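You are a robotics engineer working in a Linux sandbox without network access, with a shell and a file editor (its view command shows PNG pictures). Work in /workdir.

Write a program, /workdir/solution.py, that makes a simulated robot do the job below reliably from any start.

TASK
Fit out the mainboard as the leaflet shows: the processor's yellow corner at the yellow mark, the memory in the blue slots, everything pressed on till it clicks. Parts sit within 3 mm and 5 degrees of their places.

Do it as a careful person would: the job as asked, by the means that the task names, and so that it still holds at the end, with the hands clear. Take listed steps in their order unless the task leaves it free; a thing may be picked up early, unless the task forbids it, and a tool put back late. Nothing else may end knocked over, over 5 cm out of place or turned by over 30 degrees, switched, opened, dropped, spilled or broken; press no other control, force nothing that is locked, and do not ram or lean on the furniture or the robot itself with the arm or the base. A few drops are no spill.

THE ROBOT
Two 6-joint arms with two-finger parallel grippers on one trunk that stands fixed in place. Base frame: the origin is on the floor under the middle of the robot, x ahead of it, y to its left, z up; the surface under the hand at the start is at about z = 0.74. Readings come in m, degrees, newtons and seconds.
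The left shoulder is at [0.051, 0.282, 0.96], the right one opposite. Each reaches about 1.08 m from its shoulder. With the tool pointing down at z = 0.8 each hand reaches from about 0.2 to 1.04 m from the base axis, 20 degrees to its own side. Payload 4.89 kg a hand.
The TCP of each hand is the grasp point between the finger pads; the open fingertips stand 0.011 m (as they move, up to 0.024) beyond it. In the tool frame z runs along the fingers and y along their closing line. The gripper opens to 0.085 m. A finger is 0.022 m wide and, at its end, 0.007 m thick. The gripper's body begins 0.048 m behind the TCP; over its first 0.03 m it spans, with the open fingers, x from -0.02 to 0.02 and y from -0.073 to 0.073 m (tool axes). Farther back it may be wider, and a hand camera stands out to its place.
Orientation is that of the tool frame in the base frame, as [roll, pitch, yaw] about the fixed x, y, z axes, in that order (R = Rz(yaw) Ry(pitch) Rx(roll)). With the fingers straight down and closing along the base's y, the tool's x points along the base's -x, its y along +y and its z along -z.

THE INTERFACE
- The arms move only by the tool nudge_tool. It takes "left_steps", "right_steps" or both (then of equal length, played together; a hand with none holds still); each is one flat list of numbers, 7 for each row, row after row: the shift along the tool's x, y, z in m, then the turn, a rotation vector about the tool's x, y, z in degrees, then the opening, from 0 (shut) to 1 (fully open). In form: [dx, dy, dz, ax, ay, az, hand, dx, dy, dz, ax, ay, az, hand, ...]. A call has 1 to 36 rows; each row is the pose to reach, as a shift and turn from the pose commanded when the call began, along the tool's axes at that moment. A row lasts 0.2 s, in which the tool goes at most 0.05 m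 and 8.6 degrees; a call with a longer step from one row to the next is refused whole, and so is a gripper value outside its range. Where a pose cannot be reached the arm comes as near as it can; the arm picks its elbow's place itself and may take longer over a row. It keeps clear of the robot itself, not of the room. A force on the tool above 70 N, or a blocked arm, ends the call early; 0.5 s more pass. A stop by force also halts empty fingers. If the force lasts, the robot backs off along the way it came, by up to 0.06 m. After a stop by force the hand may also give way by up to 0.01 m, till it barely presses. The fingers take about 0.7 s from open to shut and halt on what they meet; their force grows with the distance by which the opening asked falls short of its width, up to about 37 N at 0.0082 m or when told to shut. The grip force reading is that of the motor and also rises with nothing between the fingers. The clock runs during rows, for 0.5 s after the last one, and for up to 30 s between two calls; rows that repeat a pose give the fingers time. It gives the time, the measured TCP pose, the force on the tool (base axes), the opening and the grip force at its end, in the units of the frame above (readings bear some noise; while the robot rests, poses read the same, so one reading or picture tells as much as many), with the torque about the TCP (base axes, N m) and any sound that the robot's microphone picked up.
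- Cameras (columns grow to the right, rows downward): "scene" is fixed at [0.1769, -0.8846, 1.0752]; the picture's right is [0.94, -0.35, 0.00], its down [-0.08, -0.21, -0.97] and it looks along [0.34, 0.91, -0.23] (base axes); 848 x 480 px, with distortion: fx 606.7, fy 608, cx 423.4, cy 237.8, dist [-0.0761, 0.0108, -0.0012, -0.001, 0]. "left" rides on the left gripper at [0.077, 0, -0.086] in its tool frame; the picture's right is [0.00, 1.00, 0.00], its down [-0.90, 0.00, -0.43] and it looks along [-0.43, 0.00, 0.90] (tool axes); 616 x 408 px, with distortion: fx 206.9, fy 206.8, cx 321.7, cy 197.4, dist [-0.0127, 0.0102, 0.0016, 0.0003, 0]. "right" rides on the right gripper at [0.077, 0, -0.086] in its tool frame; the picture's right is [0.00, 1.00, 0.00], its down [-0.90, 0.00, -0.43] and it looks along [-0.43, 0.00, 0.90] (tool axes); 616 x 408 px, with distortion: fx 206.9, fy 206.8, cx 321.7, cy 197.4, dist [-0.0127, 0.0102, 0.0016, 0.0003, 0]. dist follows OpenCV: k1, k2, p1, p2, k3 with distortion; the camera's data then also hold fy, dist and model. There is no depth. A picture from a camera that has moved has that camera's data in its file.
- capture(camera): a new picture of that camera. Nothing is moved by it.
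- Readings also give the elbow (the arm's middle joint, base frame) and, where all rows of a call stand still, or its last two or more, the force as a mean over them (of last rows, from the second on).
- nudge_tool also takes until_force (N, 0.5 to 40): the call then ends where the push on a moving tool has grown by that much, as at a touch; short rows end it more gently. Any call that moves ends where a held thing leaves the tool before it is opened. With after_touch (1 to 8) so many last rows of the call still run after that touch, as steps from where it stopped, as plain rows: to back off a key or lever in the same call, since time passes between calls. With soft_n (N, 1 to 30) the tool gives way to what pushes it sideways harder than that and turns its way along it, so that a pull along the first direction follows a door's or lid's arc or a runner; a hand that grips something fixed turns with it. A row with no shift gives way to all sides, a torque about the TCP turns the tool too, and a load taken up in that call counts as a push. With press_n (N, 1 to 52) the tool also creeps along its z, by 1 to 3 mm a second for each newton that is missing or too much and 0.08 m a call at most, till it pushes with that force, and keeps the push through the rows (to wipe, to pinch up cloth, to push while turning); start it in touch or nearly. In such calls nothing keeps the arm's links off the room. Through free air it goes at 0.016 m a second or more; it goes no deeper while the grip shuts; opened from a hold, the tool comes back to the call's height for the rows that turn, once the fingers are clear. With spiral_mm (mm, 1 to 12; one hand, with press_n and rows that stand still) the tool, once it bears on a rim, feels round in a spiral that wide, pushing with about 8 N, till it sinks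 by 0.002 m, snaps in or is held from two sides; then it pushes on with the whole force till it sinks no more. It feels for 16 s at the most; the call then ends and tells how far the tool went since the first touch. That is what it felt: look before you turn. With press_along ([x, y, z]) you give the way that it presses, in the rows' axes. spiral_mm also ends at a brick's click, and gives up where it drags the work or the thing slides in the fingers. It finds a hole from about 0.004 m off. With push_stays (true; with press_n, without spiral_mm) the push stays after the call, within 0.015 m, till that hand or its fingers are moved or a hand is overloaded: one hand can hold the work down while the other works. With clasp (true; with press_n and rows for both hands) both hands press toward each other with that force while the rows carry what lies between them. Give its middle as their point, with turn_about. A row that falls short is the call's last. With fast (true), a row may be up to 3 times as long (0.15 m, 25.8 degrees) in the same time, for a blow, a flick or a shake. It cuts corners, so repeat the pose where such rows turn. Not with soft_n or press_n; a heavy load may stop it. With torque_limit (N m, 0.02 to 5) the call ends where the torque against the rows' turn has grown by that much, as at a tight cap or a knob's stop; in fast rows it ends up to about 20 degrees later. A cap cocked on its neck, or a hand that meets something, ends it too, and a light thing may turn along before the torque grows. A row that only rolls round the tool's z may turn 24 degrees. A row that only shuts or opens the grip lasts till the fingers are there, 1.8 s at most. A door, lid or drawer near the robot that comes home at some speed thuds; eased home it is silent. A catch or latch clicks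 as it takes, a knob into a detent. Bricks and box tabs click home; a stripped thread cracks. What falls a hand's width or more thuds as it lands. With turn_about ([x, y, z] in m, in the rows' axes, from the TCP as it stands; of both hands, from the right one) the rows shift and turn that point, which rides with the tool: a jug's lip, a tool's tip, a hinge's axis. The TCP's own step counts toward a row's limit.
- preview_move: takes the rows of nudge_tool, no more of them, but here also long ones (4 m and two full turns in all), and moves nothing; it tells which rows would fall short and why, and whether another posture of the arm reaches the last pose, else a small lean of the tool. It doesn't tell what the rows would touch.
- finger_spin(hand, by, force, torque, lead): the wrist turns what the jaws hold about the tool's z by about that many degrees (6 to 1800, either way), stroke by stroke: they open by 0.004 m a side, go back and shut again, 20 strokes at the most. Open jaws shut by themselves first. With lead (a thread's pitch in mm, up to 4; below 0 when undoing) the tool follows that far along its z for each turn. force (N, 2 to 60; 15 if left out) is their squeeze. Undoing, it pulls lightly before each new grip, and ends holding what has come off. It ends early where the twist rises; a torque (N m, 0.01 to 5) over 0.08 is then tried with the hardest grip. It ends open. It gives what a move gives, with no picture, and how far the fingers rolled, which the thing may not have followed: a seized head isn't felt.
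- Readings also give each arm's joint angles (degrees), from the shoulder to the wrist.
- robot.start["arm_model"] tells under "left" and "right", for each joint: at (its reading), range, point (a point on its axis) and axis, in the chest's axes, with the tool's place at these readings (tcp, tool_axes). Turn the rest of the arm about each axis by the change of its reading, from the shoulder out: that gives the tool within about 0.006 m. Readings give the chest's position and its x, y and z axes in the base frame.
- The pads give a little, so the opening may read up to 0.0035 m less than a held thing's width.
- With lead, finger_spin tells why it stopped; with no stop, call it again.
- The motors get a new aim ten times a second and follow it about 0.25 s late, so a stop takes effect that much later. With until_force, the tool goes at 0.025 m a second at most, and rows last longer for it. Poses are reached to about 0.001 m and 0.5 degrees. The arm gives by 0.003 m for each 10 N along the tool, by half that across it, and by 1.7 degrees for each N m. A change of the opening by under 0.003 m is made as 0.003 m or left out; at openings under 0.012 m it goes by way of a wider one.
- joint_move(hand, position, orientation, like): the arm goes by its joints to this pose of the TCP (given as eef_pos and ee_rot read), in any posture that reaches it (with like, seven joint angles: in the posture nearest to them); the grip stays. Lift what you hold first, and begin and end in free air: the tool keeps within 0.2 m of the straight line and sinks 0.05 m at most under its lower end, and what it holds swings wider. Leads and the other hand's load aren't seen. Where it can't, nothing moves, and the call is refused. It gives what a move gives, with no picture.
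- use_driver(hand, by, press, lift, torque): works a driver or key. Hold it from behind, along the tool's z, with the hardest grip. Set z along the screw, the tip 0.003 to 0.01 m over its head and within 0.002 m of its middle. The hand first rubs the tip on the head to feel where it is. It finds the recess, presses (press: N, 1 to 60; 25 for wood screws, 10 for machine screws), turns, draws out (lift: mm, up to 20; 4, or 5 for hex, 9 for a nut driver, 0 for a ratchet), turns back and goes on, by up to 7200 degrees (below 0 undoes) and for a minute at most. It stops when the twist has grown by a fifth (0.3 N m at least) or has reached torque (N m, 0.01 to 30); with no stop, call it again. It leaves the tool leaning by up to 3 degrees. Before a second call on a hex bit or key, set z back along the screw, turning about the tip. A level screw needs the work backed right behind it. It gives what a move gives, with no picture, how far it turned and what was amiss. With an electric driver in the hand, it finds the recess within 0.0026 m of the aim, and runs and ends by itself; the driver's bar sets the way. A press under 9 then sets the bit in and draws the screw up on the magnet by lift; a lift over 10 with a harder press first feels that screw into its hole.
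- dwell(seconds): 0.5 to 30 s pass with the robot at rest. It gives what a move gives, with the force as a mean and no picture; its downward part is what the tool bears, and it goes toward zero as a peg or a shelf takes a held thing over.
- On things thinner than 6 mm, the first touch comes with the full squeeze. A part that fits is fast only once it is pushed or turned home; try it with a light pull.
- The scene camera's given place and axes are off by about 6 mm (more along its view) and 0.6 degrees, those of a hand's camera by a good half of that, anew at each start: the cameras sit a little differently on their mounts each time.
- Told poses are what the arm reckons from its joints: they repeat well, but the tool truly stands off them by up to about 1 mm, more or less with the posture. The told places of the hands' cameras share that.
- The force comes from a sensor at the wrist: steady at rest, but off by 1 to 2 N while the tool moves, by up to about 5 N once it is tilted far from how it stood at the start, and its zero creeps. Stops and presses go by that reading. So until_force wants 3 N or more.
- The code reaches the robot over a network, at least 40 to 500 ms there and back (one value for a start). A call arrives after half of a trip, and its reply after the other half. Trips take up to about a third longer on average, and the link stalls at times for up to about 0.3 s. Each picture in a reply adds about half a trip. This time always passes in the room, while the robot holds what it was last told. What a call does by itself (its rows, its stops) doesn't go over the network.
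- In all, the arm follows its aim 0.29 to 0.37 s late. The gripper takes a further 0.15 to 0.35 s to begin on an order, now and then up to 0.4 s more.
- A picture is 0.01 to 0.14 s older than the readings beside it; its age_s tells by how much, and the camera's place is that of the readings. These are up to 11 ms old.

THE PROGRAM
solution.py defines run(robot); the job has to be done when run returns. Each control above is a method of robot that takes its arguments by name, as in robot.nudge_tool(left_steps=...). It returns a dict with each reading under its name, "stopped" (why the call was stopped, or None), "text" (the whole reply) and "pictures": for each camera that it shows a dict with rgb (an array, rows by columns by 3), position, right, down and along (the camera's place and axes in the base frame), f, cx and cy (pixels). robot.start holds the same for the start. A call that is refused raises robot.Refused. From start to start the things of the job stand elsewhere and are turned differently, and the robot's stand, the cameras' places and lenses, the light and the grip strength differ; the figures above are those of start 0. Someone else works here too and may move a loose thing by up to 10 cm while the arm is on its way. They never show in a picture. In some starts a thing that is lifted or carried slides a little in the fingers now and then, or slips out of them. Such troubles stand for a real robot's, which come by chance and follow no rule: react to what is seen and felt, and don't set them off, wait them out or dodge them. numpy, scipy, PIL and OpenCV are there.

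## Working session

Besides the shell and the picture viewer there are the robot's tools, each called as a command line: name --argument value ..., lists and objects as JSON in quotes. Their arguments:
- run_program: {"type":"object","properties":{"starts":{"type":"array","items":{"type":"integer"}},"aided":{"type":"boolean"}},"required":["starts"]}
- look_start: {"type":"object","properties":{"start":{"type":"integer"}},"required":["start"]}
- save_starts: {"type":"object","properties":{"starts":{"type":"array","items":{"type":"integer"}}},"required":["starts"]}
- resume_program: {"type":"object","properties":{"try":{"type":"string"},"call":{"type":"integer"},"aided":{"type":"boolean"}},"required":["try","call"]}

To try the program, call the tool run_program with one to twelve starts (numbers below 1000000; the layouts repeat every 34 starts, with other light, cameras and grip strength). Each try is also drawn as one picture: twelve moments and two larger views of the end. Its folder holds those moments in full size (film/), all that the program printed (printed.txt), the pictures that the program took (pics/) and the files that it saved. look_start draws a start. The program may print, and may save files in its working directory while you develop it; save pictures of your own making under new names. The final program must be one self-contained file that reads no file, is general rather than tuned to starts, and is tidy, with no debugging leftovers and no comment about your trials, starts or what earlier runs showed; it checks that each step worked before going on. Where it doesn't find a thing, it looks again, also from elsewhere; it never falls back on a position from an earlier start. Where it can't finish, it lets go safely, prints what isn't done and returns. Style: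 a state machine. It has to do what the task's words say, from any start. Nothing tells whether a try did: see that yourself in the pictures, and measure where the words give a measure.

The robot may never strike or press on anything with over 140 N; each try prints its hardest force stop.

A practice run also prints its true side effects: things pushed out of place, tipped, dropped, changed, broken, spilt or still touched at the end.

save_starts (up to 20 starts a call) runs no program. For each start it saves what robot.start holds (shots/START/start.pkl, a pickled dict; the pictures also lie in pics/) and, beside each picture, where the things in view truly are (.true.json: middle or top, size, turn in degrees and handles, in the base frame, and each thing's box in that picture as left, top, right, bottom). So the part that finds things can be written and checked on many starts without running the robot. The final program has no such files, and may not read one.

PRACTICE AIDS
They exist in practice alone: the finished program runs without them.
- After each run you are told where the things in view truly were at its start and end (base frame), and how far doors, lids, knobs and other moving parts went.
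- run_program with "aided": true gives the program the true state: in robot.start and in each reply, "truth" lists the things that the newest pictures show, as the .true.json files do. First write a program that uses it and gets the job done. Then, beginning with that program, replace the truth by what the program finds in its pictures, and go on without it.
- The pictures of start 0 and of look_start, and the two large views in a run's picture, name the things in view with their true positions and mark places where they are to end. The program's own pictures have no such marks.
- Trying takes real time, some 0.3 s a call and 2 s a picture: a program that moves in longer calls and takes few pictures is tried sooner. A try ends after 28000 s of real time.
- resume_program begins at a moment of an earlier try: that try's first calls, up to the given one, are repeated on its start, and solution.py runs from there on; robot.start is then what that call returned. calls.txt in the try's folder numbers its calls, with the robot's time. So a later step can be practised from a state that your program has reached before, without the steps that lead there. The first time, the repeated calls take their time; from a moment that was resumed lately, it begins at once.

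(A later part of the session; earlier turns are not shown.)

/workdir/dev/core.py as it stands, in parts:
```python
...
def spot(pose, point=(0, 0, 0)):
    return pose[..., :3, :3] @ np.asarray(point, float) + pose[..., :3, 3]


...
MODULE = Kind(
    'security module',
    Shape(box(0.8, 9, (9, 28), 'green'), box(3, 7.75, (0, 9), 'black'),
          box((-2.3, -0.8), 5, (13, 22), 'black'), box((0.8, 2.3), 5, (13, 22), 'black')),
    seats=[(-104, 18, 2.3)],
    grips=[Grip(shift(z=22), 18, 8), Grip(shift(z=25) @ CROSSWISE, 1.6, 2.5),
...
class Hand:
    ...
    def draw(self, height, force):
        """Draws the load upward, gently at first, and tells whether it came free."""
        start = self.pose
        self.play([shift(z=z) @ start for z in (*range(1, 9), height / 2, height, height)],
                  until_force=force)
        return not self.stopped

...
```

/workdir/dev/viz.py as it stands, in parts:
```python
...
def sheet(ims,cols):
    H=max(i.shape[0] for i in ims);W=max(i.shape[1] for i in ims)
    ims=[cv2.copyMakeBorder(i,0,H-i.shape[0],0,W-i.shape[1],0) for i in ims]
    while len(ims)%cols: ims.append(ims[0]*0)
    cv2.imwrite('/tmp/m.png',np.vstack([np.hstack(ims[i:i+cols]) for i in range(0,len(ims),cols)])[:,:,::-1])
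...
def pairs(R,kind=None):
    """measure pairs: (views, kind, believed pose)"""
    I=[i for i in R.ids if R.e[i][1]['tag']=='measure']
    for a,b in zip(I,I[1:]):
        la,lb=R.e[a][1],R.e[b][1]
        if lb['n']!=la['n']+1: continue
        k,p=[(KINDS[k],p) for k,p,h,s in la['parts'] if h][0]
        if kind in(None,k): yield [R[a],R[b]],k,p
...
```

```bash
cd /workdir/dev; cat src/d_hand.py src/f_bench.py; cat viz.py; python3 st.py 019 all
```

```text
# ------------------------------------------------------------------------------------ hands

# A hand's frame is the tool frame turned so that z points up and x ahead with the fingers down.
UPRIGHT = turn('y', 180)
SPAN = 85.0


class Setback(Exception):
    """A step did not go as planned."""


def fingertip(opening):
    """How far the fingertips stand beyond the TCP."""
    return np.sqrt(57.5 ** 2 - (opening / 2 - 5.5) ** 2) - 33.7


def gripper(opening):
    """The shape of a hand with its camera and wrist."""
    return gripper_shape(round(2 * float(np.clip(opening, 0, SPAN))) / 2)


@lru_cache(None)
def gripper_shape(opening):
    inner, tip = opening / 2, -fingertip(opening)
    elbow = (62 + 0.07 * opening, 64 + 0.28 * opening)
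    sections = [
        (11, [(inner, tip), (inner + 7, tip), (inner + 7, tip + 38), (inner, tip + 38)]),
        (8, [(inner + 6, tip + 4), (inner + 9, tip + 4), (inner + 15, tip + 25),
             (inner + 15, tip + 40), (inner + 6, tip + 40)]),
        (15, [(inner + 1, tip + 38), (inner + 16, tip + 37), (inner + 32, tip + 47), elbow,
              (elbow[0] - 8, elbow[1] + 12), (8, 80)])]
    fingers = [prism([(side * y, z) for y, z in section], (-half, half), axis=X)
               for half, section in sections for side in (1, -1)]
    return Shape(*fingers, box(20, 28, (48, 80)), drum(42, (66, 150), sides=8),
                 drum(58, (150, 300), sides=8), box((-105, 54), 20, (80, 128)))


class Hand:
    """One arm with its gripper and camera."""

    ARM_LENGTH, WRIST_OFFSET, WRIST_LINK, TOOL_LENGTH = 817.0, 134.0, 100.0, 242.0
    GIVE = 0.7    # at most so many mm for each newton

    def __init__(self, robot, side):
        self.robot, self.side = robot, side
        self.outward = 1 if side == 'left' else -1
        base = np.add(robot.start['arm_model'][side]['point'][0], robot.start['chest position'])
        self.shoulder = base * 1000
        self.frame = np.eye(4)    # takes this arm's readings into the frame shared by both arms
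        self.mount = np.eye(4)    # how the camera sits off its given place
        self.other = self.load = None
        self.table_colours, self.clicks = [], 0
        self.read(robot.start)
        self.opening = min(self.width, SPAN)

    def read(self, reply):
        position = np.multiply(reply[self.side + '_eef_pos'], 1000)
        self.reading = shift(*position) @ turn('xyz', reply[self.side + '_ee_rot']) @ UPRIGHT
        self.width = reply[self.side + '_grip_width'] * 1000
        self.force = np.array(reply[self.side + '_contact_force'])
        self.stopped = reply['stopped']

    def listen(self, reply):
        self.clicks += any(line.startswith('heard') and ('snap' in line or 'click' in line)
                           for line in reply['text'].splitlines())

    @property
    def pose(self):
        return self.frame @ self.reading

    @property
    def body(self):
        return Body(gripper(self.width), self.pose)

    def reaches(self, pose):
        """Whether the arm can take a pose without stretching out or twisting to its limit."""
        wrist = spot(pose, (0, 0, self.TOOL_LENGTH)) - self.shoulder
        radius = np.hypot(wrist[X], wrist[Y])
        if radius < 1.5 * self.WRIST_OFFSET or abs(yaw_of(pose)) > 140:
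            return False
        heading = np.arctan2(wrist[Y], wrist[X]) + self.outward * np.arcsin(self.WRIST_OFFSET / radius)
        lateral = np.array([-np.sin(heading), np.cos(heading), 0])
        link = unit(np.cross(lateral, pose[:3, Z]))
        stretch = norm(wrist - lateral * (wrist @ lateral) - self.WRIST_LINK * link)
        return (130 < stretch < self.ARM_LENGTH - 8 and link @ pose[:3, X] > -0.95
                and abs(lateral @ pose[:3, Z]) < 0.95)

    def play(self, poses, **limits):
        """Passes through poses, a row each, reckoned from where the hand stands."""
        tool, rows = inv(self.pose @ UPRIGHT), []
        for pose in poses:
            step = step_between(np.eye(4), tool @ pose @ UPRIGHT)
            rows += [*step[:3] / 1000, *np.degrees(step[3:]), self.opening / SPAN]
        reply = self.robot.nudge_tool(**{self.side + '_steps': list(map(float, rows))}, **limits)
        self.listen(reply)
        for hand in (self, self.other):
            hand.read(reply)
        load = self.load or self.other.load
        if load and load.holder.width < 0.5:
            load.hand_to(None)
            raise Setback('it slipped out of the fingers')
        if load and 'left the tool' in str(self.stopped):
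            load.holder.grip(0)
            raise Setback('it is slipping')

    def move(self, target, pace=40.0):
        """Moves smoothly along a straight line through free air."""
        start = self.pose
        distance, angle = apart(start, target)
        angle = max(angle, abs(yaw_of(target) - yaw_of(start)))
        cruise = int(np.ceil(max(distance / pace, angle / 7, 1)))
        if cruise > 22:
            self.move(blend(start, target, 0.5), pace)
            return self.move(target, pace)
        speeds = np.convolve(np.ones(cruise), np.ones(3 if distance > 8 or angle > 4 else 1))
        self.play([blend(start, target, share) for share in speeds.cumsum() / speeds.sum()] + [target])
        distance, angle = apart(self.pose, target)
        if self.stopped or distance > 6 or angle > 3:
            raise Setback(self.stopped or 'the arm fell short of its aim')

    def settle(self, target):
        """Goes to a target close by, as exactly as the joints allow."""
        for _ in range(3):
            miss = step_between(self.pose, target)
            if norm(miss[:2]) < 0.45 and abs(miss[Z]) < 1 and np.degrees(norm(miss[3:])) < 0.35:
                break
            self.move(target)

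    def feel(self, depth, force, way=(0, 0, -1), slow=24.0):
        """Moves by up to `depth`, the last of it slowly, and tells whether it met something."""
        start, way, brisk = self.pose, np.array(way), max(depth - slow, 0)
        depths = np.r_[np.linspace(0, brisk, int(np.ceil(brisk / 15)) + 1)[1:],
                       np.linspace(brisk, depth, int(np.ceil((depth - brisk) / 1.5)) + 1)[1:], depth]
        self.play([shift(*way * d) @ start for d in depths], until_force=force)
        if self.stopped:
            return True
        flex = depth - way @ (spot(self.pose) - spot(start))
        bearing = flex > 2 and way @ self.force < -4
        if bearing:
            self.play([shift(*-way * flex) @ self.pose] * 2)
        return bearing

    def press(self, level, forces):
        """Presses down to a level, with one force after another, and tells whether it clicked."""
        clicks = self.clicks
        for force in forces:
            self.feel(max(spot(self.pose)[Z] - level + self.GIVE * force, 3), force, slow=36)
            if self.clicks > clicks or spot(self.pose)[Z] < level - 4:
                break
        return self.clicks > clicks

    def draw(self, height, force):
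        """Draws the load upward, gently at first, and tells whether it came free."""
        start = self.pose
        self.play([shift(z=z) @ start for z in (*range(1, 9), height / 2, height, height)],
                  until_force=force)
        return not self.stopped

    def rub(self, offset, radius):
        """Slides what lies under the fingertips by an offset and then in a ring, touching lightly."""
        start = shift(z=-2.5) @ self.pose
        end = shift(*offset) @ start
        line = [blend(start, end, share) for share in np.linspace(0, 1, 12)]
        ring = [shift(radius * np.cos(angle), radius * np.sin(angle)) @ end
                for angle in np.linspace(0, 3 * np.pi, 18)]
        self.play([start, *line, *ring, end, end, shift(z=3.5) @ end], until_force=16)

    def grip(self, opening):
        self.opening = float(np.clip(opening, 0, SPAN))
        self.play([self.pose] * 2)

    def look(self):
        reply = self.robot.capture(camera=self.side)
        self.listen(reply)
        picture = reply['pictures'][self.side]
        self.table_colours.append(table_colour(picture['rgb']))
        gains = TABLE_GREY / np.median(self.table_colours, 0)
        pose = self.frame @ camera_pose(picture) @ self.mount
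        return View(picture, pose, gains, [self.body, self.other.body])


def blend(start, end, share):
    """A hand pose between two others; the yaw never passes through the back."""
    yaws = np.array([yaw_of(start), yaw_of(end)])
    leans = [step_between(turn('z', yaw), pose) for yaw, pose in zip(yaws, (start, end))]
    weights = np.array([1 - share, share])
    return stepped(turn('z', weights @ yaws), weights @ leans)


def table_colour(rgb):
    """The commonest light colour in the half of a picture that looks down at the table."""
    colours = np.asarray(rgb, float)[:len(rgb) // 2:4, ::4].reshape(-1, 3)
    colours = colours[colours.min(1) >= np.percentile(colours.min(1), 65)]
    colour = np.median(colours, 0)
    for _ in range(4):
        distance = norm(colours - colour, axis=1)
        colour = np.median(colours[distance <= np.median(distance)], 0)
    return np.maximum(colour, 1)


# -------------------------------------------------------------------------------- the bench

TABLE = Shape(box(2000, 2000, (-50, 0), 'plain'))


@dataclass(eq=False)
class Part:
    """One part; its place is told in the frame of the hand that holds it, if any does."""

    kind: Kind
    place: np.ndarray
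    holder: Hand = None
    seated: bool = False

    @property
    def pose(self):
        return self.holder.pose @ self.place if self.holder else self.place

    @pose.setter
    def pose(self, pose):
        self.place = inv(self.holder.pose) @ pose if self.holder else pose

    @property
    def body(self):
        return Body(self.kind.shape, self.pose)

    @property
    def middle(self):
        return spot(self.pose, self.kind.shape.middle)

    def hand_to(self, hand):
        pose = self.pose
        if self.holder:
            self.holder.load = None
        if hand:
            hand.load = self
        self.holder, self.pose = hand, pose


class Bench:
    """What is known of the things on the table, and safe ways for the hands among them."""

    def __init__(self, robot):
        self.hands = left, right = Hand(robot, 'left'), Hand(robot, 'right')
        left.other, right.other = right, left
        self.table, self.board = 740.0, None
        self.fixtures, self.parts = [], []

    def things(self, without=None):
        parts = [part.body for part in self.parts if part is not without]
        return [Body(TABLE, shift(z=self.table)), *self.fixtures, *parts]

    @property
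    def extent(self):
        """Two corners of a stretch that is surely table, since the board and the racks stand on it."""
        corners = np.vstack([body.bounds for body in self.fixtures if body.shape is not LEAFLET])
        return corners.min(0)[:2], corners.max(0)[:2]

    def nearer_hand(self, point):
        return min(self.hands, key=lambda hand: norm(hand.shoulder - point))

    def is_free(self, hand, start, end, margin):
        """Whether a hand can go straight from one pose to another, and keep a margin with its load."""
        others = [*self.things(hand.load), hand.other.body]
        if norm((spot(end) - spot(start))[:2]) > 150:
            # Long ways keep above what may have been moved or has not been found yet.
            others.append(Body(TABLE, shift(z=self.table + (45 if self.parts else 100))))
        distance, angle = apart(start, end)
        for share in np.linspace(1, 0, int(np.ceil(distance / 15 + angle / 8)) + 1):
            pose = blend(start, end, share)
            moving = [Body(gripper(max(hand.width, hand.opening)), pose)]
            if hand.load:
                moving.append(Body(hand.load.kind.shape, pose @ hand.load.place))
            if ((share and not hand.reaches(pose))
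                    or any(clearance(body, others, margin) < margin for body in moving)):
                return False
        return True

    def way(self, hand, target):
        """The lowest free way to a pose: straight, or up, across and down again."""
        start = hand.pose
        low = min(spot(start)[Z], spot(target)[Z])
        bends = sorted(product(range(0, 300, 20), (0, 80, 160)), key=sum)
        for margin, (lift, detour) in product((20, 8, 1), bends):
            up, over = (shift(z=max(low + lift - spot(pose)[Z], 0)) @ pose for pose in (start, target))
            way = [up, shift(-detour) @ blend(up, over, 0.5), over] if detour else [up, over]
            if (all(self.is_free(hand, pose, pose, margin) for pose in way[1:])
                    and all(self.is_free(hand, *leg, margin) for leg in zip(way, way[1:]))
                    and self.is_free(hand, over, target, -3)):
                return [*way, target]
        raise Setback('no free way leads there')

    def travel(self, hand, target):
        for pose in self.way(hand, target):
            if max(apart(hand.pose, pose)) > 2:
                hand.move(pose, 25 if hand.load else 40)

    def viewpoint(self, hand, wish):
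        """The free pose within a hand's reach that comes nearest to the one wished for."""
        for up, back in sorted(product(range(0, 200, 20), range(0, 360, 20)), key=sum):
            pose = shift(-back, 0, up) @ wish
            if self.is_free(hand, shift(z=90) @ pose, pose, 22):
                return pose
        raise Setback('the camera cannot get there')

    def rest(self, hand):
        """Takes a hand out of the way, to its own side."""
        pose = shift(420, hand.outward * 480, self.table + 260)
        if apart(hand.pose, pose)[0] > 10:
            self.travel(hand, pose)


import pickle,glob,json,os
from core import *
np.set_printoptions(precision=2,suppress=True,linewidth=200)
def pic(f):
    p=json.load(open(f[:-4]+'.json'));p['rgb']=cv2.imread(f)[:,:,::-1].copy();return p
class Run:
    def __init__(s,d):
        d=sorted(glob.glob(f'/workdir/runs/{d}'+('' if '_' in d else '*')))[0];s.d=d
        s.log=pickle.load(open(d+'/log.pkl','rb'))
        F=sorted([f for f in glob.glob(d+'/pics/*.png') if int(os.path.basename(f).split('_')[0])>0],key=lambda f:int(os.path.basename(f).split('_')[0]))
        F=F[len(F)-len(s.log):] if len(F)>len(s.log) else F
        s.name=d.split('start')[-1]
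        s.e={int(os.path.basename(f).split('_')[0]):(f,l) for f,l in zip(F,s.log)};s.c={};s.ids=list(s.e)
    def __getitem__(s,i):
        if i not in s.c:
            f,l=s.e[i];v=View(pic(f),l['pose'].copy(),l['gains'],[Body(gripper(round(min(w,85))),p) for p,w in l['hands']]);v.l=l;v.i=i;s.c[i]=v
        return s.c[i]
    def tag(s,t,side=None): return [s[i] for i in s.ids if s.e[i][1]['tag']==t and side in(None,s.e[i][1]['side'])]
def runs(p): return [Run(os.path.basename(d)) for d in sorted(glob.glob(f'/workdir/runs/{p}_*'),key=lambda d:int(d.split('start')[-1]))]
SHAPES=[BOARD,LEAFLET]+[r.shape for r in RACKS]
import time
def draw(v,bodies,at=None,half=None,size=450,col=(255,0,255),raw=False,blockers=()):
    if at is None: c=v.size/2;hx,hy=v.size/2
    else: c=v.project(np.array([at]))[0];hx=hy=half/v.grain(at)
    k=size/2/hx;M=np.array([[k,0,k*(hx-c[0])],[0,k,k*(hy-c[1])]])
    im=cv2.warpAffine(v.rgb,M,(size,int(2*hy*k)),flags=cv2.INTER_CUBIC);im=np.ascontiguousarray((255*np.clip(im/255,0,1)**.75).astype(np.uint8))
    for b in bodies:
        eye=spot(inv(b.pose),v.eye)
        if (b.shape.tones==TONE['other']).all() or raw:
            P,T,A,B=b.shape.edges;s=P-eye;P=P[np.sum(s*A,1)*np.sum(s*B,1)<0]
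            P=P[b.shape.cast(eye,P)[0]>norm(P-eye,axis=1)-.5]
        else:
            P=b.shape.outline(eye,0.5).points;P=P[~hidden(v.eye,carry(b.pose,P),[*v.hands,*blockers])]
        P=carry(b.pose,P);P=P[carry(inv(v.pose),P)[:,2]>5]
        for u in v.project(P)@M[:,:2].T+M[:,2]:
            if abs(u).max()<5000: cv2.circle(im,tuple(np.round(u*16).astype(int)),12,col,-1,cv2.LINE_AA,4)
    cv2.putText(im,str(getattr(v,'i','')),(3,14),0,.5,(255,255,0),1)
    return im
def sheet(ims,cols):
    H=max(i.shape[0] for i in ims);W=max(i.shape[1] for i in ims)
    ims=[cv2.copyMakeBorder(i,0,H-i.shape[0],0,W-i.shape[1],0) for i in ims]
    while len(ims)%cols: ims.append(ims[0]*0)
    cv2.imwrite('/tmp/m.png',np.vstack([np.hstack(ims[i:i+cols]) for i in range(0,len(ims),cols)])[:,:,::-1])
def plane(v,T,u,w,k=6,tick=5):
    """rectified picture of the xy plane of frame T (x right, y up) with ticks"""
    a,b=np.meshgrid(np.arange(u[0],u[1],1/k),np.arange(w[1],w[0],-1/k))
    uv=v.project(carry(T,np.c_[a.ravel(),b.ravel(),a.ravel()*0])).reshape(*a.shape,2).astype(np.float32)
    im=np.ascontiguousarray((255*np.clip(cv2.remap(v.rgb,uv,None,cv2.INTER_CUBIC)/255,0,1)**.7).astype(np.uint8))
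    xs=[x for x in range(int(u[0]),int(u[1])) if x%tick==0];ys=[y for y in range(int(w[0]),int(w[1])) if y%tick==0]
    for x in xs:
        for y in ys: cv2.circle(im,(round((x-u[0])*k),round((w[1]-y)*k)),1 if x%(2*tick)==0 and y%(2*tick)==0 else 0,(255,0,255),-1)
        if x%(2*tick)==0: cv2.putText(im,str(x),(int((x-u[0])*k)-8,10),0,.35,(255,255,0),1)
    for y in ys:
        if y%(2*tick)==0: cv2.putText(im,str(y),(0,int((w[1]-y)*k)+4),0,.35,(255,255,0),1)
    return im
if os.path.exists('/tmp/m.png'): os.remove('/tmp/m.png')
NAMES={k.name:k for k in KINDS};NAMES['blue network card']=NETWORK_CARD;NAMES['red video card']=VIDEO_CARD
def tpose(t):
    k=NAMES[t['name']];P=turn('z',t['yaw']+90);m=k.shape.middle.copy()
    if k is PROCESSOR_SINK: m[2]=18
    return shift(*(np.array(t['centre'])*1e3-spot(P,m)))@P
def truths(vs):
    T=[]
    for v in vs:
        for t in v.l['truth'] or []:
            if t['name'] in NAMES and not any(t['name']==u['name'] and norm(np.subtract(t['centre'],u['centre']))<.008 for u in T): T.append(t)
    return [(NAMES[t['name']],tpose(t),t['tilt']) for t in T]
RPOS=[(-150,-234),(20,-336),(60,256),(-115,255)]
def tboard(R):
    P=[p for k,p,_ in truths([R[i] for i in R.ids[:2]]) if k is VIDEO_CARD]
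    c=[t for i in R.ids[:2] for t in R.e[i][1]['truth'] if t['name']=='red video card'][0]['centre']
    return shift(c[0]*1e3+89,c[1]*1e3-262.8,759.6)
def tfix(R):
    b=tboard(R);return [Body(BOARD,b)]+[Body(r.shape,b@shift(*p,-19.6)) for r,p in zip(RACKS,RPOS)]
def err(k,p,q):
    n=max(k.symmetry,k.lookalikes);d=spot(p,k.shape.middle)-spot(q,k.shape.middle)
    return np.r_[d,tilt_of(p),(yaw_of(p)-yaw_of(q)+180/n)%(360/n)-180/n]
def cases(p='010'):
    for R in runs(p):
        if not R.tag('survey'): continue
        fx=tfix(R)+[Body(TABLE,shift(z=740))]
        for n,k in NAMES.items():
            vs=R.tag(n if 'card' not in n else 'security module')[:3]
            if not vs or n in('network card','video card'): continue
            T=truths(vs[-1:]);aim=spot(vs[-1].l['hands'][0][0]);c=[t for t in T if t[0] is k]
            if not c: continue
            _,P,tilt=min(c,key=lambda t:norm((spot(t[1])-aim)[:2]))
            if tilt>3 or (k is NARROW_SINK and R.name in('14','32')): continue
            yield R,k,P,vs,fx+[Body(kk.shape,p) for kk,p,_ in T if p is not P]
class Fake:
    start=pickle.load(open('../shots/0/start.pkl','rb'))
def bench_of(R):
    B=Bench(Fake);B.board=tboard(R);B.fixtures=tfix(R);L=pickle.load(open(R.d+'/leaf.pkl','rb'));B.fixtures.append(Body(LEAFLET,shift(*spot(L)[:2],740)@turn('z',yaw_of(L))))
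    for r,F in zip(RACKS,B.fixtures[1:]): B.parts+=[Part(k,F.pose@shift(*p)) for k,p in r.stock]
    B.parts+=[Part(k,shift(*spot(p)[:2],740)@turn('z',yaw_of(p))) for k,p,_ in truths(R.tag('survey')) if k in(FAN,PROCESSOR_SINK,NARROW_SINK,SQUARE_SINK)]
    for h in B.hands: h.reading=shift(420,h.outward*480,1000)
    return B
def desc(s):
    if s is None or s.pose is None: return '-'
    at=s.pose@s.grasp.hold;return '%s(w%.0f o%.0f y%.0f t%.0f c%.1f+%.1f)'%(s.hand.side[0],s.grasp.width,s.opening,yaw_of(at),tilt_of(at),s.cost,s.grasp.cost)
def rdesc(r): return 'NONE' if not r else desc(r.start)+('=>' if r.final else '->')+desc(r.goal)+(' taker '+desc(r.taker) if r.taker else '')
def pairs(R,kind=None):
    """measure pairs: (views, kind, believed pose)"""
    I=[i for i in R.ids if R.e[i][1]['tag']=='measure']
    for a,b in zip(I,I[1:]):
        la,lb=R.e[a][1],R.e[b][1]
        if lb['n']!=la['n']+1: continue
        k,p=[(KINDS[k],p) for k,p,h,s in la['parts'] if h][0]
        if kind in(None,k): yield [R[a],R[b]],k,p
def others_of(l,skip):
    return [Body(TABLE,shift(z=spot(l['board'])[Z]-19.6))]+[Body(SHAPES[s],p) for s,p in l['fixtures']]+[Body(KINDS[k].shape,p) for j,(k,p,h,s) in enumerate(l['parts']) if j!=skip]
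def located(R):
    """(ids of 3 locate views, aim id, part index, kind, pose as picked)"""
    for n,i in enumerate(R.ids):
        l=R.e[i][1]
        if l['tag']=='pick' and R.e[R.ids[n-1]][1]['tag']=='locate':
            at=spot(l['hands'][0][0],(0,0,-65))
            j=int(np.argmin([norm(spot(p,KINDS[k].shape.middle)-at)+1e3*s for k,p,h,s in l['parts']]))
            yield R.ids[n-3:n],i,j,KINDS[l['parts'][j][0]],l['parts'][j][1]


def job_at(l,j):
    """a Job as it stood at a logged view, with part j in work"""
    Fake.Refused=KeyError;J=Job(Fake);b=J.bench;b.board=l['board'];b.table=spot(b.board)[Z]-19.6
    b.fixtures=[Body(SHAPES[s],p) for s,p in l['fixtures']];b.parts=[Part(KINDS[k],p.copy(),None,s) for k,p,h,s in l['parts']]
    for h in b.hands: h.reading=shift(420,h.outward*480,1000)
    J.part=b.parts[j];k=J.part.kind;J.seat=b.board@shift(*k.seats[min(sum(p.seated for p in b.parts if p.kind is k),len(k.seats)-1)]);J.source=J.part.pose
    return J
def Bd(J,p): p=inv(J.bench.board)@p;return '[%.1f %.1f %.1f y%.1f t%.1f]'%(*spot(p,J.part.kind.shape.middle),yaw_of(p),tilt_of(p))
def lost(d,a,b,k):
    R=Run(d);S=R.tag('survey')[:12]
    L=[R[i] for i in R.ids if a<R.e[i][1]['n']<=b][-12:]
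    l=L[-1].l;first=[R.e[i][1] for i in R.ids if R.e[i][1]['tag']=='locate'][0]
    j=[j for j,(kk,p,h,s) in enumerate(l['parts']) if KINDS[kk] is k and not s and apart(p,first['parts'][j][1])[0]>20][0]
    gone=[Body(KINDS[kk].shape,p0) for n,((kk,p,h,s),(_,p0,_,_)) in enumerate(zip(l['parts'],first['parts'])) if s or n==j]
    come=[Body(KINDS[kk].shape,p) for kk,p,h,s in l['parts'] if s]
    return R,L,l,j,Changes(S,L,752,others_of(l,j),gone,come,Body(k.shape,first['parts'][j][1]))
LOST=[('017_start0',927,953,MODULE),('017_start11',183,208,PIN),('017_start13',291,316,PIN),('017_start13',699,725,NARROW_SINK)]
def upto(R,n,c=3): return [R[i] for i in [i for i in R.ids if R.e[i][1]['n']<=n][-c:]]
def tr_of(V,k,near=None):
    T=[t for v in V[::-1] for t in v.l['truth'] or [] if NAMES.get(t['name']) is k]
    t=T[0] if near is None else min(T,key=lambda t:norm(np.array(t['centre'])*1e3-near))
    return np.array(t['centre'])*1e3,t
def idx(l,k,near=None):
    return min([j for j,(kk,p,h,s) in enumerate(l['parts']) if KINDS[kk] is k and not s],key=lambda j:0 if near is None else norm(spot(l['parts'][j][1])-near))
def slides(d):
    """call numbers at which slide_out began"""
    R=Run(d);return R,[(int(l.split()[0]),l.split('slide_out')[1].strip()) for l in open(R.d+'/trace.txt') if '== slide_out' in l]
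def changes_at(R,n,j):
    """Changes from the last overview up to call n"""
    ids=[i for i in R.ids if R.e[i][1]['n']<=n];tags=[R.e[i][1]['tag'] for i in ids]
    s=max(a for a in range(1,len(ids)) if tags[a]=='search' and tags[a-1]!='search')
    L=[R[i] for i in R.ids[s:s+12]];l=L[-1].l;first=[R.e[i][1] for i in R.ids if R.e[i][1]['tag']=='locate'][0]
    gone=[Body(KINDS[kk].shape,p0) for m,((kk,p,h,st),(_,p0,_,_)) in enumerate(zip(l['parts'],first['parts'])) if st or m==j]
    come=[b for b in gone if b.pose[2,3]>750]+[Body(KINDS[kk].shape,p) for kk,p,h,st in l['parts'] if st]
    k=KINDS[l['parts'][j][0]]
    return Changes(R.tag('survey')[:12],L,752,others_of(l,j),gone,come,Body(k.shape,first['parts'][j][1])),s+12
def inwork(R,l,k):
    first=[R.e[i][1] for i in R.ids if R.e[i][1]['tag']=='locate'][0];seat=l['board']@shift(*k.seats[sum(s for kk,p,h,s in l['parts'] if KINDS[kk] is k)])
    return min([j for j,(kk,p,h,s) in enumerate(l['parts']) if KINDS[kk] is k and not s],key=lambda j:norm(spot(first['parts'][j][1],k.shape.middle)-spot(seat)))
import core
def stages(k,V,oth,ch,P,centre,reach):
    shape=k.shape
    f=refine(shape,P,V,oth);f=refine(shape,f.pose,V,oth);P=f.pose
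    twins=[Body(shape.wrapping,b.pose) for b in oth if b.shape is shape];M=[v.masked(twins+oth[1:]) for v in V]
    b=V[0].l['board'];m=spot(P,shape.middle)
    print('true',spot(inv(b),m),tilt_of(P),'q %.2f masked %.2f weighed %.2f'%(f.quality,refine(shape,P,M,oth).quality,ch.weighed(shape,f).quality),'clear %.1f'%clearance(Body(shape,P),oth,0),'promising',promising(shape,m[None],M),'novel',ch.novelty(m[None]))
    sp=max(3.5,shape.radius/7);Q=resting_poses(shape,M,oth,lattice(reach,sp)+centre,attitudes(max(k.symmetry,k.lookalikes),True),ch)
    def near(Q):
        d=norm(spot(Q,shape.middle)-m,axis=1);a=np.min([np.degrees(np.arccos(np.clip((np.sum(Q[:,:3,:3]*(P@turn('z',360*i/max(k.symmetry,k.lookalikes)))[:3,:3],(1,2))-1)/2,-1,1))) for i in range(max(k.symmetry,k.lookalikes))],0);return d,a
    d,a=near(Q);s=rough_scores(shape,Q,M,sp/2);ok=(d<15)&(a<32)
    print(len(Q),'near',ok.sum(),'rank',ok.any() and (s>s[ok].max()).sum(),'score %.3f best %.3f true %.3f'%(s[ok].max() if ok.any() else 0,s.max(),rough_scores(shape,P[None],M,sp/2)[0]))
    Q=distinct(shape,Q,s,30);d,a=near(Q);i=np.argmin(d+a/2);print('top30 %.0f %.0f'%(d[i],a[i]))
    Q,s=climb(shape,Q,M,np.array([sp/2,sp/2,3,.2,.2,.12]));d,a=near(Q);i=np.argmin(d+a/2);print('climbed %.0f %.0f rank %d'%(d[i],a[i],(s>s[i]).sum()),s[i],s.max(),rough_scores(shape,P[None],M,sp/2*.15))
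    return P
019_start45 476 coi61:lFpMiu22 mem139:lpi21 mem164:lpi(slip)lFpR(slid)lpR(slid)lpR(slid)lpR(slid)lpR(slid)SKIP! mem292:lpi(slip)lFpMi21 sec376:lpi(slip)lpi21 net419:lpi(short)Mi9 vid451:lpi14
019_start50 431 coi61:lFp(short)lpMiu22 mem144:lpi21 mem171:lpi21 mem197:lpi21 sec218:lpi(slip)lFpi14 net300:lpi9 vid322:lpi(slip)lFpMHMi14
019_start51 850 coi61:lFp(closed)lFpR(slid)lFp(met)lp(met)lp(closed)lFp(met)SKIP! mem342:lpi(slip)lFpi21 mem517:lpi(stands)Mi21 mem556:lpi(slip)lFpR(slid)lpR(slid)lpR(slid)lpR(slid)lpR(slid)SKIP! sec657:lpi21 net684:lpi(stands)Mi9 vid719:lpi(slip)lFpMHMi14
019_start52 553 coi61:lFpMiu22 mem140:lpi21 mem167:lpi(slip)lFpMHMi21 mem274:lpi(slip)lFpR(slid)lpMHMi21 sec393:lpi(slip)lpi21 net438:lpi(slip)lFpMi9 vid527:lpi14
019_start83 740 coi63:lFpMLlpiu22 mem159:lpi21 mem186:lpi(slip)lFpMH(slip)lFpMHMi14 mem348:lpi21 sec372:lpi(slip)lFpMLlpMHM(slip)lFpLlpMHMi21 net601:lpi9 vid625:lpi(slip)lFpMHMi14
019_start89 417 coi62:lFpMiu22 mem136:lpi(slip)lpi21 mem178:lpi21 mem203:lpi(slip)lpi21 sec245:lpi(slip)lFpMHMi14 net347:lp(slip)lpi(short)Mi9 vid393:lpi14
```

```bash
cd /workdir/dev; cat src/c1_vision.py; cat rg; cat trace.py sab.py late.py
```

```text
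# ----------------------------------------------------------------------------------- vision

Fit = namedtuple('Fit', 'pose quality')
quality = attrgetter('quality')


def camera_pose(picture):
    pose = shift(*np.multiply(picture['position'], 1000))
    axes = np.column_stack([picture[name] for name in ('right', 'down', 'along')])
    pose[:3, :3] = Rotation.from_matrix(axes).as_matrix()
    return pose


def evenly_sharp(rgb):
    """Smooths a picture's grain, and sharpens it by as much as its edges are soft."""
    grey = rgb.mean(2)
    edges = cv2.Canny(grey.astype(np.uint8), 60, 120) > 0
    crisp, soft = (np.hypot(cv2.Sobel(image, -1, 1, 0), cv2.Sobel(image, -1, 0, 1))[edges] + 1
                   for image in (grey, cv2.GaussianBlur(grey, (0, 0), 1.2)))
    amount = np.interp(np.median([*crisp / soft, 2]), (1.45, 1.7, 2.05), (1.6, 0.7, 0.1))
    rgb = cv2.GaussianBlur(rgb, (0, 0), 0.6)
    return rgb + np.float32(amount) * (rgb - cv2.GaussianBlur(rgb, (0, 0), 1.2))


class View:
    """An undistorted, white-balanced picture, where it was taken from, and the hands in it."""

    def __init__(self, picture, pose, gains, hands):
        self.focal = float(picture['f'])
        self.centre = np.array([picture['cx'], picture['cy']], float)
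        ideal = np.array([[self.focal, 0, picture['cx']], [0, self.focal, picture['cy']], [0, 0, 1]])
        lens = ideal.copy()
        lens[1, 1] = picture.get('fy', self.focal)
        rgb = np.asarray(picture['rgb'], np.float32)
        self.size = np.array(rgb.shape[1::-1])
        maps = cv2.initUndistortRectifyMap(lens, np.array(picture.get('dist', [0] * 5), float),
                                           None, ideal, rgb.shape[1::-1], cv2.CV_32FC1)
        self.rgb = cv2.remap(evenly_sharp(rgb) * np.float32(gains), *maps, cv2.INTER_CUBIC,
                             borderMode=cv2.BORDER_REPLICATE)
        self.pose, self.hands = pose, hands

    def masked(self, bodies):
        """A copy in which some more bodies than the hands are known to cover things."""
        view = copy(self)
        view.hands = [*self.hands, *bodies]
        vars(view).pop('open_depths', None)
        return view

    @property
    def eye(self):
        return spot(self.pose)

    def pixels(self, local):
        """Pixel positions of points given in the camera's frame."""
        return self.centre + self.focal * local[..., :2] / np.maximum(local[..., 2:], 1.0)

    def project(self, points):
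        return self.pixels(carry(inv(self.pose), points))

    def rays(self, pixels):
        return np.c_[(pixels - self.centre) / self.focal, np.ones(len(pixels))] @ self.pose[:3, :3].T

    def on_level(self, pixels, z):
        rays = self.rays(pixels)
        return self.eye + rays * (z - self.eye[Z]) / np.minimum(rays[:, 2:], -0.01)

    def grain(self, points):
        """The size of a pixel at some points."""
        return np.maximum((points - self.eye) @ self.pose[:3, Z], 20.0) / self.focal

    @cached_property
    def edge_distance(self):
        edges = cv2.Canny(np.clip(self.rgb, 0, 255).astype(np.uint8), 30, 60)
        return cv2.distanceTransform(255 - edges, cv2.DIST_L2, 3)

    @cached_property
    def open_depths(self):
        """A coarse map of how deep the view reaches before something covers it."""
        columns, rows = np.meshgrid(*(np.arange(2, n + 2, 4) for n in self.size))
        rays = self.rays(np.c_[columns.ravel(), rows.ravel()])
        reach = sight(self.eye, self.eye + 600 * rays, self.hands)
        return (reach / norm(rays, axis=1)).reshape(rows.shape)

    def framed(self, pixels):
        return np.all((pixels > 3) & (pixels < self.size - 4), -1)

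    def shows(self, pixels, depths=600):
        cell = np.clip(pixels, 0, self.size - 1).astype(int) >> 2
        return self.framed(pixels) & (depths < self.open_depths[cell[..., 1], cell[..., 0]] + 3)

    def colours(self, pixels):
        flat = np.clip(pixels, -9, 9999).astype(np.float32).reshape(len(pixels), -1, 2)
        found = cv2.remap(self.rgb, flat, None, cv2.INTER_LINEAR, borderMode=cv2.BORDER_REPLICATE)
        return found.reshape(pixels.shape[:-1] + (3,))

    @cached_property
    def specks(self):
        """Pixel positions of the small bright components on green circuit board."""
        red = self.rgb[..., 0]
        blob = cv2.GaussianBlur(red, (0, 0), 0.8) - cv2.GaussianBlur(red, (0, 0), 2.4)
        ground = cv2.medianBlur(np.clip(self.rgb, 0, 255).astype(np.uint8), 9).astype(int)
        green = ground[..., 1] > np.maximum(ground[..., 0] + 12, ground[..., 2] + 8)
        green = cv2.erode(green.astype(np.uint8), np.ones((5, 5)), borderValue=0)
        v, u = np.nonzero((blob == cv2.dilate(blob, np.ones((5, 5)))) & (blob > 9) & (green > 0))
        return np.c_[u + summit(blob[v, u - 1], blob[v, u], blob[v, u + 1]),
                     v + summit(blob[v - 1, u], blob[v, u], blob[v + 1, u])]


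def summit(before, peak, after):
    """Where the parabola through three neighbouring samples has its top."""
    return np.clip((after - before) / np.maximum(2 * (2 * peak - before - after), 1e-6), -0.5, 0.5)


def contrast(first, second):
    return norm(first - second, axis=-1) / (norm(first + second, axis=-1) / 2 + 40)


def edge_likeness(inside, outside, inner, outer):
    """How well the colours on the two sides of edges fit the tones expected there."""
    same = likeness(outside, inner) * (inner < TONE['grey'])
    beyond = np.where(outer == TONE['other'], 1 - 0.6 * same, likeness(outside, outer))
    return likeness(inside, inner) * (0.3 + 0.7 * beyond)


def all_round(weights, normals):
    """Weights of outline points, summed up and marked down if they lie to one side only."""
    total = weights.sum(-1)
    lean = np.einsum('...i,...ij->...j', weights, normals) / (total[..., None] + 1e-6) - normals.mean(-2)
    return total * (1 - 0.7 * np.minimum(np.sum(lean ** 2, -1), 1))


def rough_scores(shape, poses, views, play, stride=1):
    """A quick measure, from 0 to 1, of how well each of many poses explains the views."""
    if len(poses) > 1000 * stride:
        return np.concatenate([rough_scores(shape, half, views, play, stride)
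                               for half in np.array_split(poses, 2)])
    directions, columns = shape.aspects
    columns = [column[:, ::stride] for column in columns]
    faces, edges, weight = np.zeros((3, len(poses)))
    for view in views:
        local = inv(view.pose) @ poses
        middle = spot(local, shape.middle)
        seen = np.flatnonzero(view.shows(view.pixels(middle), middle[:, Z] - shape.radius))
        if not len(seen):
            continue
        local, middle = local[seen], middle[seen]
        aspect = np.argmin(np.einsum('ni,nij->nj', middle, local[:, :3, :3]) @ directions.T, 1)
        points, across, inner, outer, surface, tones = (column[aspect] for column in columns)
        gap = across * np.maximum(1.3 * middle[:, Z] / view.focal, play)[:, None, None]
        probes = carry(local, np.hstack([points + gap, points - gap, surface]))
        pixels, own = view.pixels(probes), slice(inner.shape[1], None)
        outside, inside, face = np.split(view.colours(pixels), 3, 1)
        outlined, shown = np.split(view.shows(pixels[:, own], probes[:, own, Z]), 2, 1)
        sharp = np.minimum(contrast(inside, outside) / 0.35, 1) * outlined
        faces[seen] += np.mean(likeness(face, tones) * shown, 1)
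        edges[seen] += all_round(sharp * edge_likeness(inside, outside, inner, outer),
                                 across @ local[:, :2, :3].transpose(0, 2, 1)) / inner.shape[1]
        weight[seen] += shown.mean(1)
    weight = np.maximum(weight, min(len(views), 2) * 0.9)
    return faces / weight * (0.2 + 0.8 * edges / weight)


def climb(shape, poses, views, spread, rounds=14, brood=24):
    """Improves each pose by random shifts, and turns about its own axes, that shrink round by round."""
    random = np.random.default_rng(0)
    rows = np.arange(len(poses))
    for scale in np.geomspace(1, 0.15, rounds):
        steps = random.normal(size=(len(poses), brood, 6)) * spread * scale
        steps *= random.random(steps.shape) < 0.6
        steps[:, 0], steps[:, 1:, 3:] = 0, steps[:, 1:, 3:] @ poses[:, :3, :3].transpose(0, 2, 1)
        trials = stepped(poses[:, None], steps, shape.middle)
        scores = rough_scores(shape, trials.reshape(-1, 4, 4), views, spread[X] * scale)
        scores = scores.reshape(len(poses), brood)
        poses = trials[rows, scores.argmax(1)]
    return poses, scores.max(1)


class EdgeSearch:
    """A shape's outline in one view, with the picture's edges that lie across each point."""

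    OFFSETS = np.arange(-18, 19) * 0.5

    def __init__(self, view, shape, pose, blockers):
        self.view = view
        grain = view.grain(spot(pose, shape.middle))
        line = shape.outline(spot(inv(pose), view.eye), 0.9 * grain)
        sides = [carry(pose, line.points + way * grain * line.across) for way in (-2.5, 2.5)]
        pixels = view.project(carry(pose, line.points))
        covered = hidden(view.eye, np.vstack(sides), [*blockers, *view.hands]).reshape(2, -1)
        keep = view.framed(pixels) & ~covered.any(0)
        self.points, self.pixels = line.points[keep], pixels[keep]
        self.share = keep.sum() / max(len(keep), 1)
        if not keep.any():
            return
        along = unit(np.cross(carry(pose, self.points) - view.eye, (sides[1] - sides[0])[keep]))
        tangent = unit(view.project(carry(pose, self.points) + along) - self.pixels)
        self.normals = np.c_[tangent[:, 1], -tangent[:, 0]]
        track = self.pixels[:, None] + self.normals[:, None] * self.OFFSETS[:, None]
        left, right = (view.colours(track + way * tangent[:, None]) for way in (-0.7, 0.7))
        colour = (left + right) / 2
        slope = norm(colour[:, 3:-1] - colour[:, 1:-3], axis=-1)
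        before, slope, after = slope[:, :-2], slope[:, 1:-1], slope[:, 2:]
        self.places = self.OFFSETS[3:-3] + 0.5 * summit(before, slope, after)
        step = contrast(colour[:, 4:-2], colour[:, 2:-4]) - 0.7 * contrast(left, right)[:, 3:-3]
        fitting = edge_likeness(colour[:, :-6], colour[:, 6:],
                                line.inner[keep, None], line.outer[keep, None])
        self.merits = ((slope >= before) & (slope > after)) * np.clip(step / 0.12 - 0.12, 0, 1)
        self.merits = self.merits * (0.1 + 0.9 * fitting)

    def pull(self, pose, pivot, blur):
        """Jacobian, pixel misses and weights of the outline points under a pose."""
        world = carry(pose, self.points)
        local = carry(inv(self.view.pose), world)
        now = np.sum((self.view.pixels(local) - self.pixels) * self.normals, 1)
        misses = self.places - now[:, None]
        weights = self.merits * np.exp(-0.5 * (misses / blur) ** 2)
        miss = np.sum(weights ** 2 * misses, 1) / (np.sum(weights ** 2, 1) + 1e-9)
        depth = local[:, 2:]
        slope = np.c_[self.normals, -np.sum(self.normals * local[:, :2] / depth, 1)]
        slope = slope * self.view.focal / depth @ self.view.pose[:3, :3].T
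        return np.c_[slope, np.cross(world - spot(pose, pivot), slope)], miss, weights.max(1)


def doubt(shifts, turns, frame=np.eye(4)):
    """The information matrix of a pose known to so many mm and degrees along a frame's axes."""
    axes = np.kron(np.eye(2), frame[:3, :3])
    sigma = np.r_[np.broadcast_to(shifts, 3), np.radians(np.broadcast_to(turns, 3))]
    return axes @ np.diag(sigma ** -2.0) @ axes.T


UNSURE = doubt(8, 15)


def refine(shape, pose, views, blockers, information=UNSURE, blurs=(4.0, 2.0, 1.0)):
    """Draws a shape's outline onto the pictures' edges, from a pose that is known so well."""
    expected = pose
    for blur in blurs:
        searches = [EdgeSearch(view, shape, pose, blockers) for view in views]
        searches = [search for search in searches if len(search.points)]
        if not searches:
            return Fit(pose, 0.0)
        for width in blur * np.array([1, 1, 0.85, 0.7, 0.7]):
            pulls = [search.pull(pose, shape.middle, width) for search in searches]
            slopes, misses, weights = (np.concatenate(column) for column in zip(*pulls))
            weighted = slopes.T * weights / max(width, 1.0) ** 2
            total = weighted @ slopes + information
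            drift = step_between(pose, expected, shape.middle)
            pose = stepped(pose, np.linalg.solve(total, weighted @ misses + information @ drift),
                           shape.middle)
    agreement = [colour_agreement(shape, pose, search.view, blockers) for search in searches]
    shown = min(sum(search.share for search in searches) / min(len(views), 2), 1)
    support = sum(all_round(pull[2], search.normals) for pull, search in zip(pulls, searches))
    return Fit(pose, support / (len(weights) + 8) * np.sqrt(shown)
               * np.mean(np.concatenate(agreement + [[0.5]])))


def colour_agreement(shape, pose, view, blockers):
    """How well the picture's colours fit at those surface points that the view shows."""
    points, tones = shape.surface(spot(inv(pose), view.eye), 16)
    points = carry(pose, points)
    pixels = view.project(points)
    keep = view.framed(pixels) & ~hidden(view.eye, points, [*blockers, *view.hands])
    return likeness(view.colours(pixels[keep]), tones[keep]) if keep.any() else np.zeros(0)


#!/bin/bash
# rg run_start from to [extra exclude]
awk -v a=$2 -v b=$3 '$1>=a && $1<=b' ../runs/$1/trace.txt | grep -vE "register|PRINT|feel . 45 20|== recover|${4:-XXX}" | sed -E "s/\) \['\[.*/)/" | ./sh
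import traceback
_F=open('trace.txt','w');JOB=[None]
def T(*a):
    r=BENCH[0].hands[0].robot;print('%4d %6.0f'%(r.n,r.last['time']),*a,file=_F,flush=True)
def B(p):
    b=BENCH[0].board;p=inv(b)@p if b is not None else p
    return '[%.1f %.1f %.1f y%.1f t%.1f]'%(*spot(p),yaw_of(p),tilt_of(p))
def _desc(s):
    if s is None or s.pose is None: return '-'
    at=s.pose@s.grasp.hold;return '%s(w%.1f o%.0f y%.0f t%.0f c%.1f+%.1f)'%(s.hand.side[0],s.grasp.width,s.opening,yaw_of(at),tilt_of(at),s.cost,s.grasp.cost)
def _truth(J):
    if not J.part: return ''
    r=BENCH[0].hands[0].robot;L=[t for t in r.last.get('truth') or [] if J.part.kind.name in t['name']]
    if not L: return ''
    t=min(L,key=lambda t:norm(np.array(t['centre'])*1e3-J.part.middle))
    return 'truth-mine %s yaw %.1f tilt %.1f'%(np.array(t['centre'])*1e3-J.part.middle,t['yaw']+90,t['tilt'])
def _wrap_state(name):
    f=getattr(Job,name)
    def g(J):
        JOB[0]=J;TAG[0]=name;c=_t.process_time();T('==',name,J.part.kind.name if J.part else '')
        try: return f(J)
        except Exception as e:
            T('!!',repr(e),'' if isinstance(e,Setback) else traceback.format_exc(),[B(h.pose) for h in J.bench.hands]);raise
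        finally:
            if name!='choose': T('   end cpu %.1f'%(_t.process_time()-c),B(J.part.pose) if J.part else '',_truth(J))
    setattr(Job,name,g)
for _s in State:
    if _s is not State.DONE: _wrap_state(_s.name.lower())
def _wrap(owner,name,say):
    f=getattr(owner,name) if owner else globals()[name]
    def g(*a,**k):
        r=f(*a,**k);s=say(r,*a,**k)
        if s: T('  ',name,s)
        return r
    if owner: setattr(owner,name,g)
    else: globals()[name]=g
import sys as _sys
_wrap(None,'plan_route',lambda r,*a,**k:'NONE' if not r else _desc(r.start)+('=>' if r.final else '->')+_desc(r.goal)+(' taker '+_desc(r.taker) if r.taker else ''))
_wrap(None,'plan_fetch',lambda r,*a,**k:'' if _sys._getframe(2).f_code.co_name!='pick' else 'NONE' if not r else _desc(r.start))
_wrap(None,'search',lambda r,*a,**k:' '.join('%s q%.2f'%(B(f.pose),f.quality) for f in r[:1]) or 'nothing')
_wrap(None,'refine',lambda r,sh,p,*a,**k:'%s q%.2f moved %.1f %.1f'%(B(r.pose),r.quality,*apart(r.pose,p,sh.middle)) if _sys._getframe(2).f_code.co_name in ('aim','push_home') else '')
_wrap(None,'calibrate',lambda r,*a,**k:'mount %s board %s'%(step_between(np.eye(4),r[0])*[1,1,1,57.3,57.3,57.3],spot(r[1])))
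_wrap(None,'register',lambda r,v,b:'%s'%(spot(r@b)-spot(b)))
_wrap(Hand,'feel',lambda r,h,d,f,*a,**k:'%s %.0f %gN -> %s %s F%s w%.1f clicks %d'%(h.side[0],d,f,r,B(h.pose),h.force,h.width,h.clicks))
_wrap(Hand,'grip',lambda r,h,o:'%s %.1f -> %.1f F%s'%(h.side[0],o,h.width,h.force))
_wrap(None,'fit_in_hand',lambda r,k,h,p,v:'change %s q%.2f'%(step_between(inv(h)@k.guise(h@p)[1],inv(h)@r.pose,k.shape.middle)*[1,1,1,57.3,57.3,57.3],r.quality))
_wrap(Job,'fit_at',lambda r,J,g,v:'%s q%.2f moved %.1f %.1f'%(B(r.pose),r.quality,*apart(r.pose,g,J.part.kind.shape.middle)))
_wrap(Hand,'draw',lambda r,h,*a,**k:'%s %s w%.1f'%(r,B(h.pose),h.width))
_wrap(Hand,'rub',lambda r,h,*a,**k:'%s %s %s'%(a,B(h.pose),h.stopped))
_wrap(Changes,'weighed',lambda r,c,sh,f:'%.2f'%r.quality if _sys._getframe(2).f_code.co_name=='search' and 'self' in _sys._getframe(2).f_locals else '')
_fin=Job.finish
def _finish(J):
    if J.todo and J.part and SKIP:
        print('SKIP',J.part.kind.name);T('SKIP')
        if J.part.holder:
            try: J.lay_down()
            except Exception: return _fin(J)
        J.part.seated=True;J.todo.pop(0);return State.CHOOSE
    return _fin(J)
Job.finish=_finish;SKIP=True;Job.PATIENCE=6
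_print=print
def print(*a,**k):
    if k or a[0] in('CRASH','calls'): return _print(*a,**k)
    T('PRINT',*a)
def run(robot):
    J=Job(Spy(robot))
    if 'PRE' in globals(): PRE(J)
    try: J.run()
    except Exception as e: print('CRASH',repr(e))
    r=J.bench.hands[0].robot;print('calls',r.n,'time',r.last['time'])
# dev only: lets parts fall on their way, to practise the recoveries
SAB={'done':set(),'count':None};SHARE=0.5
_play=Hand.play
def _splay(h,poses,**k):
    J=JOB[0]
    if h.load and TAG[0]=='insert' and id(h.load) not in SAB['done']:
        if 'rng' not in SAB: SAB['rng']=np.random.default_rng(int(J.bench.board[0,3]*1e4))
        r=SAB['rng'];far=norm((spot(poses[-1])-spot(h.pose))[:2])>30
        if far or r.random()<0.6:
            SAB['done'].add(id(h.load))
            if r.random()<SHARE:
                n=int(r.integers(1,len(poses)*(0.8 if far else 1)+1));rows=[];tool=inv(h.pose@UPRIGHT);P=(list(poses)+[poses[-1]]*3)[:n+3]
                for i,pose in enumerate(P):
                    s=step_between(np.eye(4),tool@pose@UPRIGHT);rows+=[*s[:3]/1000,*np.degrees(s[3:]),0 if i<n-2 else (h.width+3)/SPAN]
                h.read(h.robot.nudge_tool(**{h.side+'_steps':list(map(float,rows))}));T('   SABOTAGE',B(h.pose))
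                return _play(h,[h.pose]*3)
    return _play(h,poses,**k)
Hand.play=_splay
# dev only: only the later parts
_sv=Job.survey
def _late(J):
    s=_sv(J);J.todo=[t for t in J.todo if t[0] is COIN]+[t for t in J.todo if t[0] is MEMORY][1:]+[t for t in J.todo if t[0] in (MODULE,NETWORK_CARD,VIDEO_CARD)]
    SAB['done']|={id(p) for p in J.bench.parts if p.kind is COIN};return s
Job.survey=_late;SHARE=0.6;Job.PATIENCE=5
```

```bash
cd /workdir/dev; ./py <<'EOF'
ims=[]
for d in ('019_start83','019_start89'):
    R=Run(d)
    for V,k,p in pairs(R,MODULE):
        for v in V: ims.append(draw(v,[],spot(p,k.shape.middle),22,300))
sheet(ims[:15],5)
EOF
```

```text
(no output)
```

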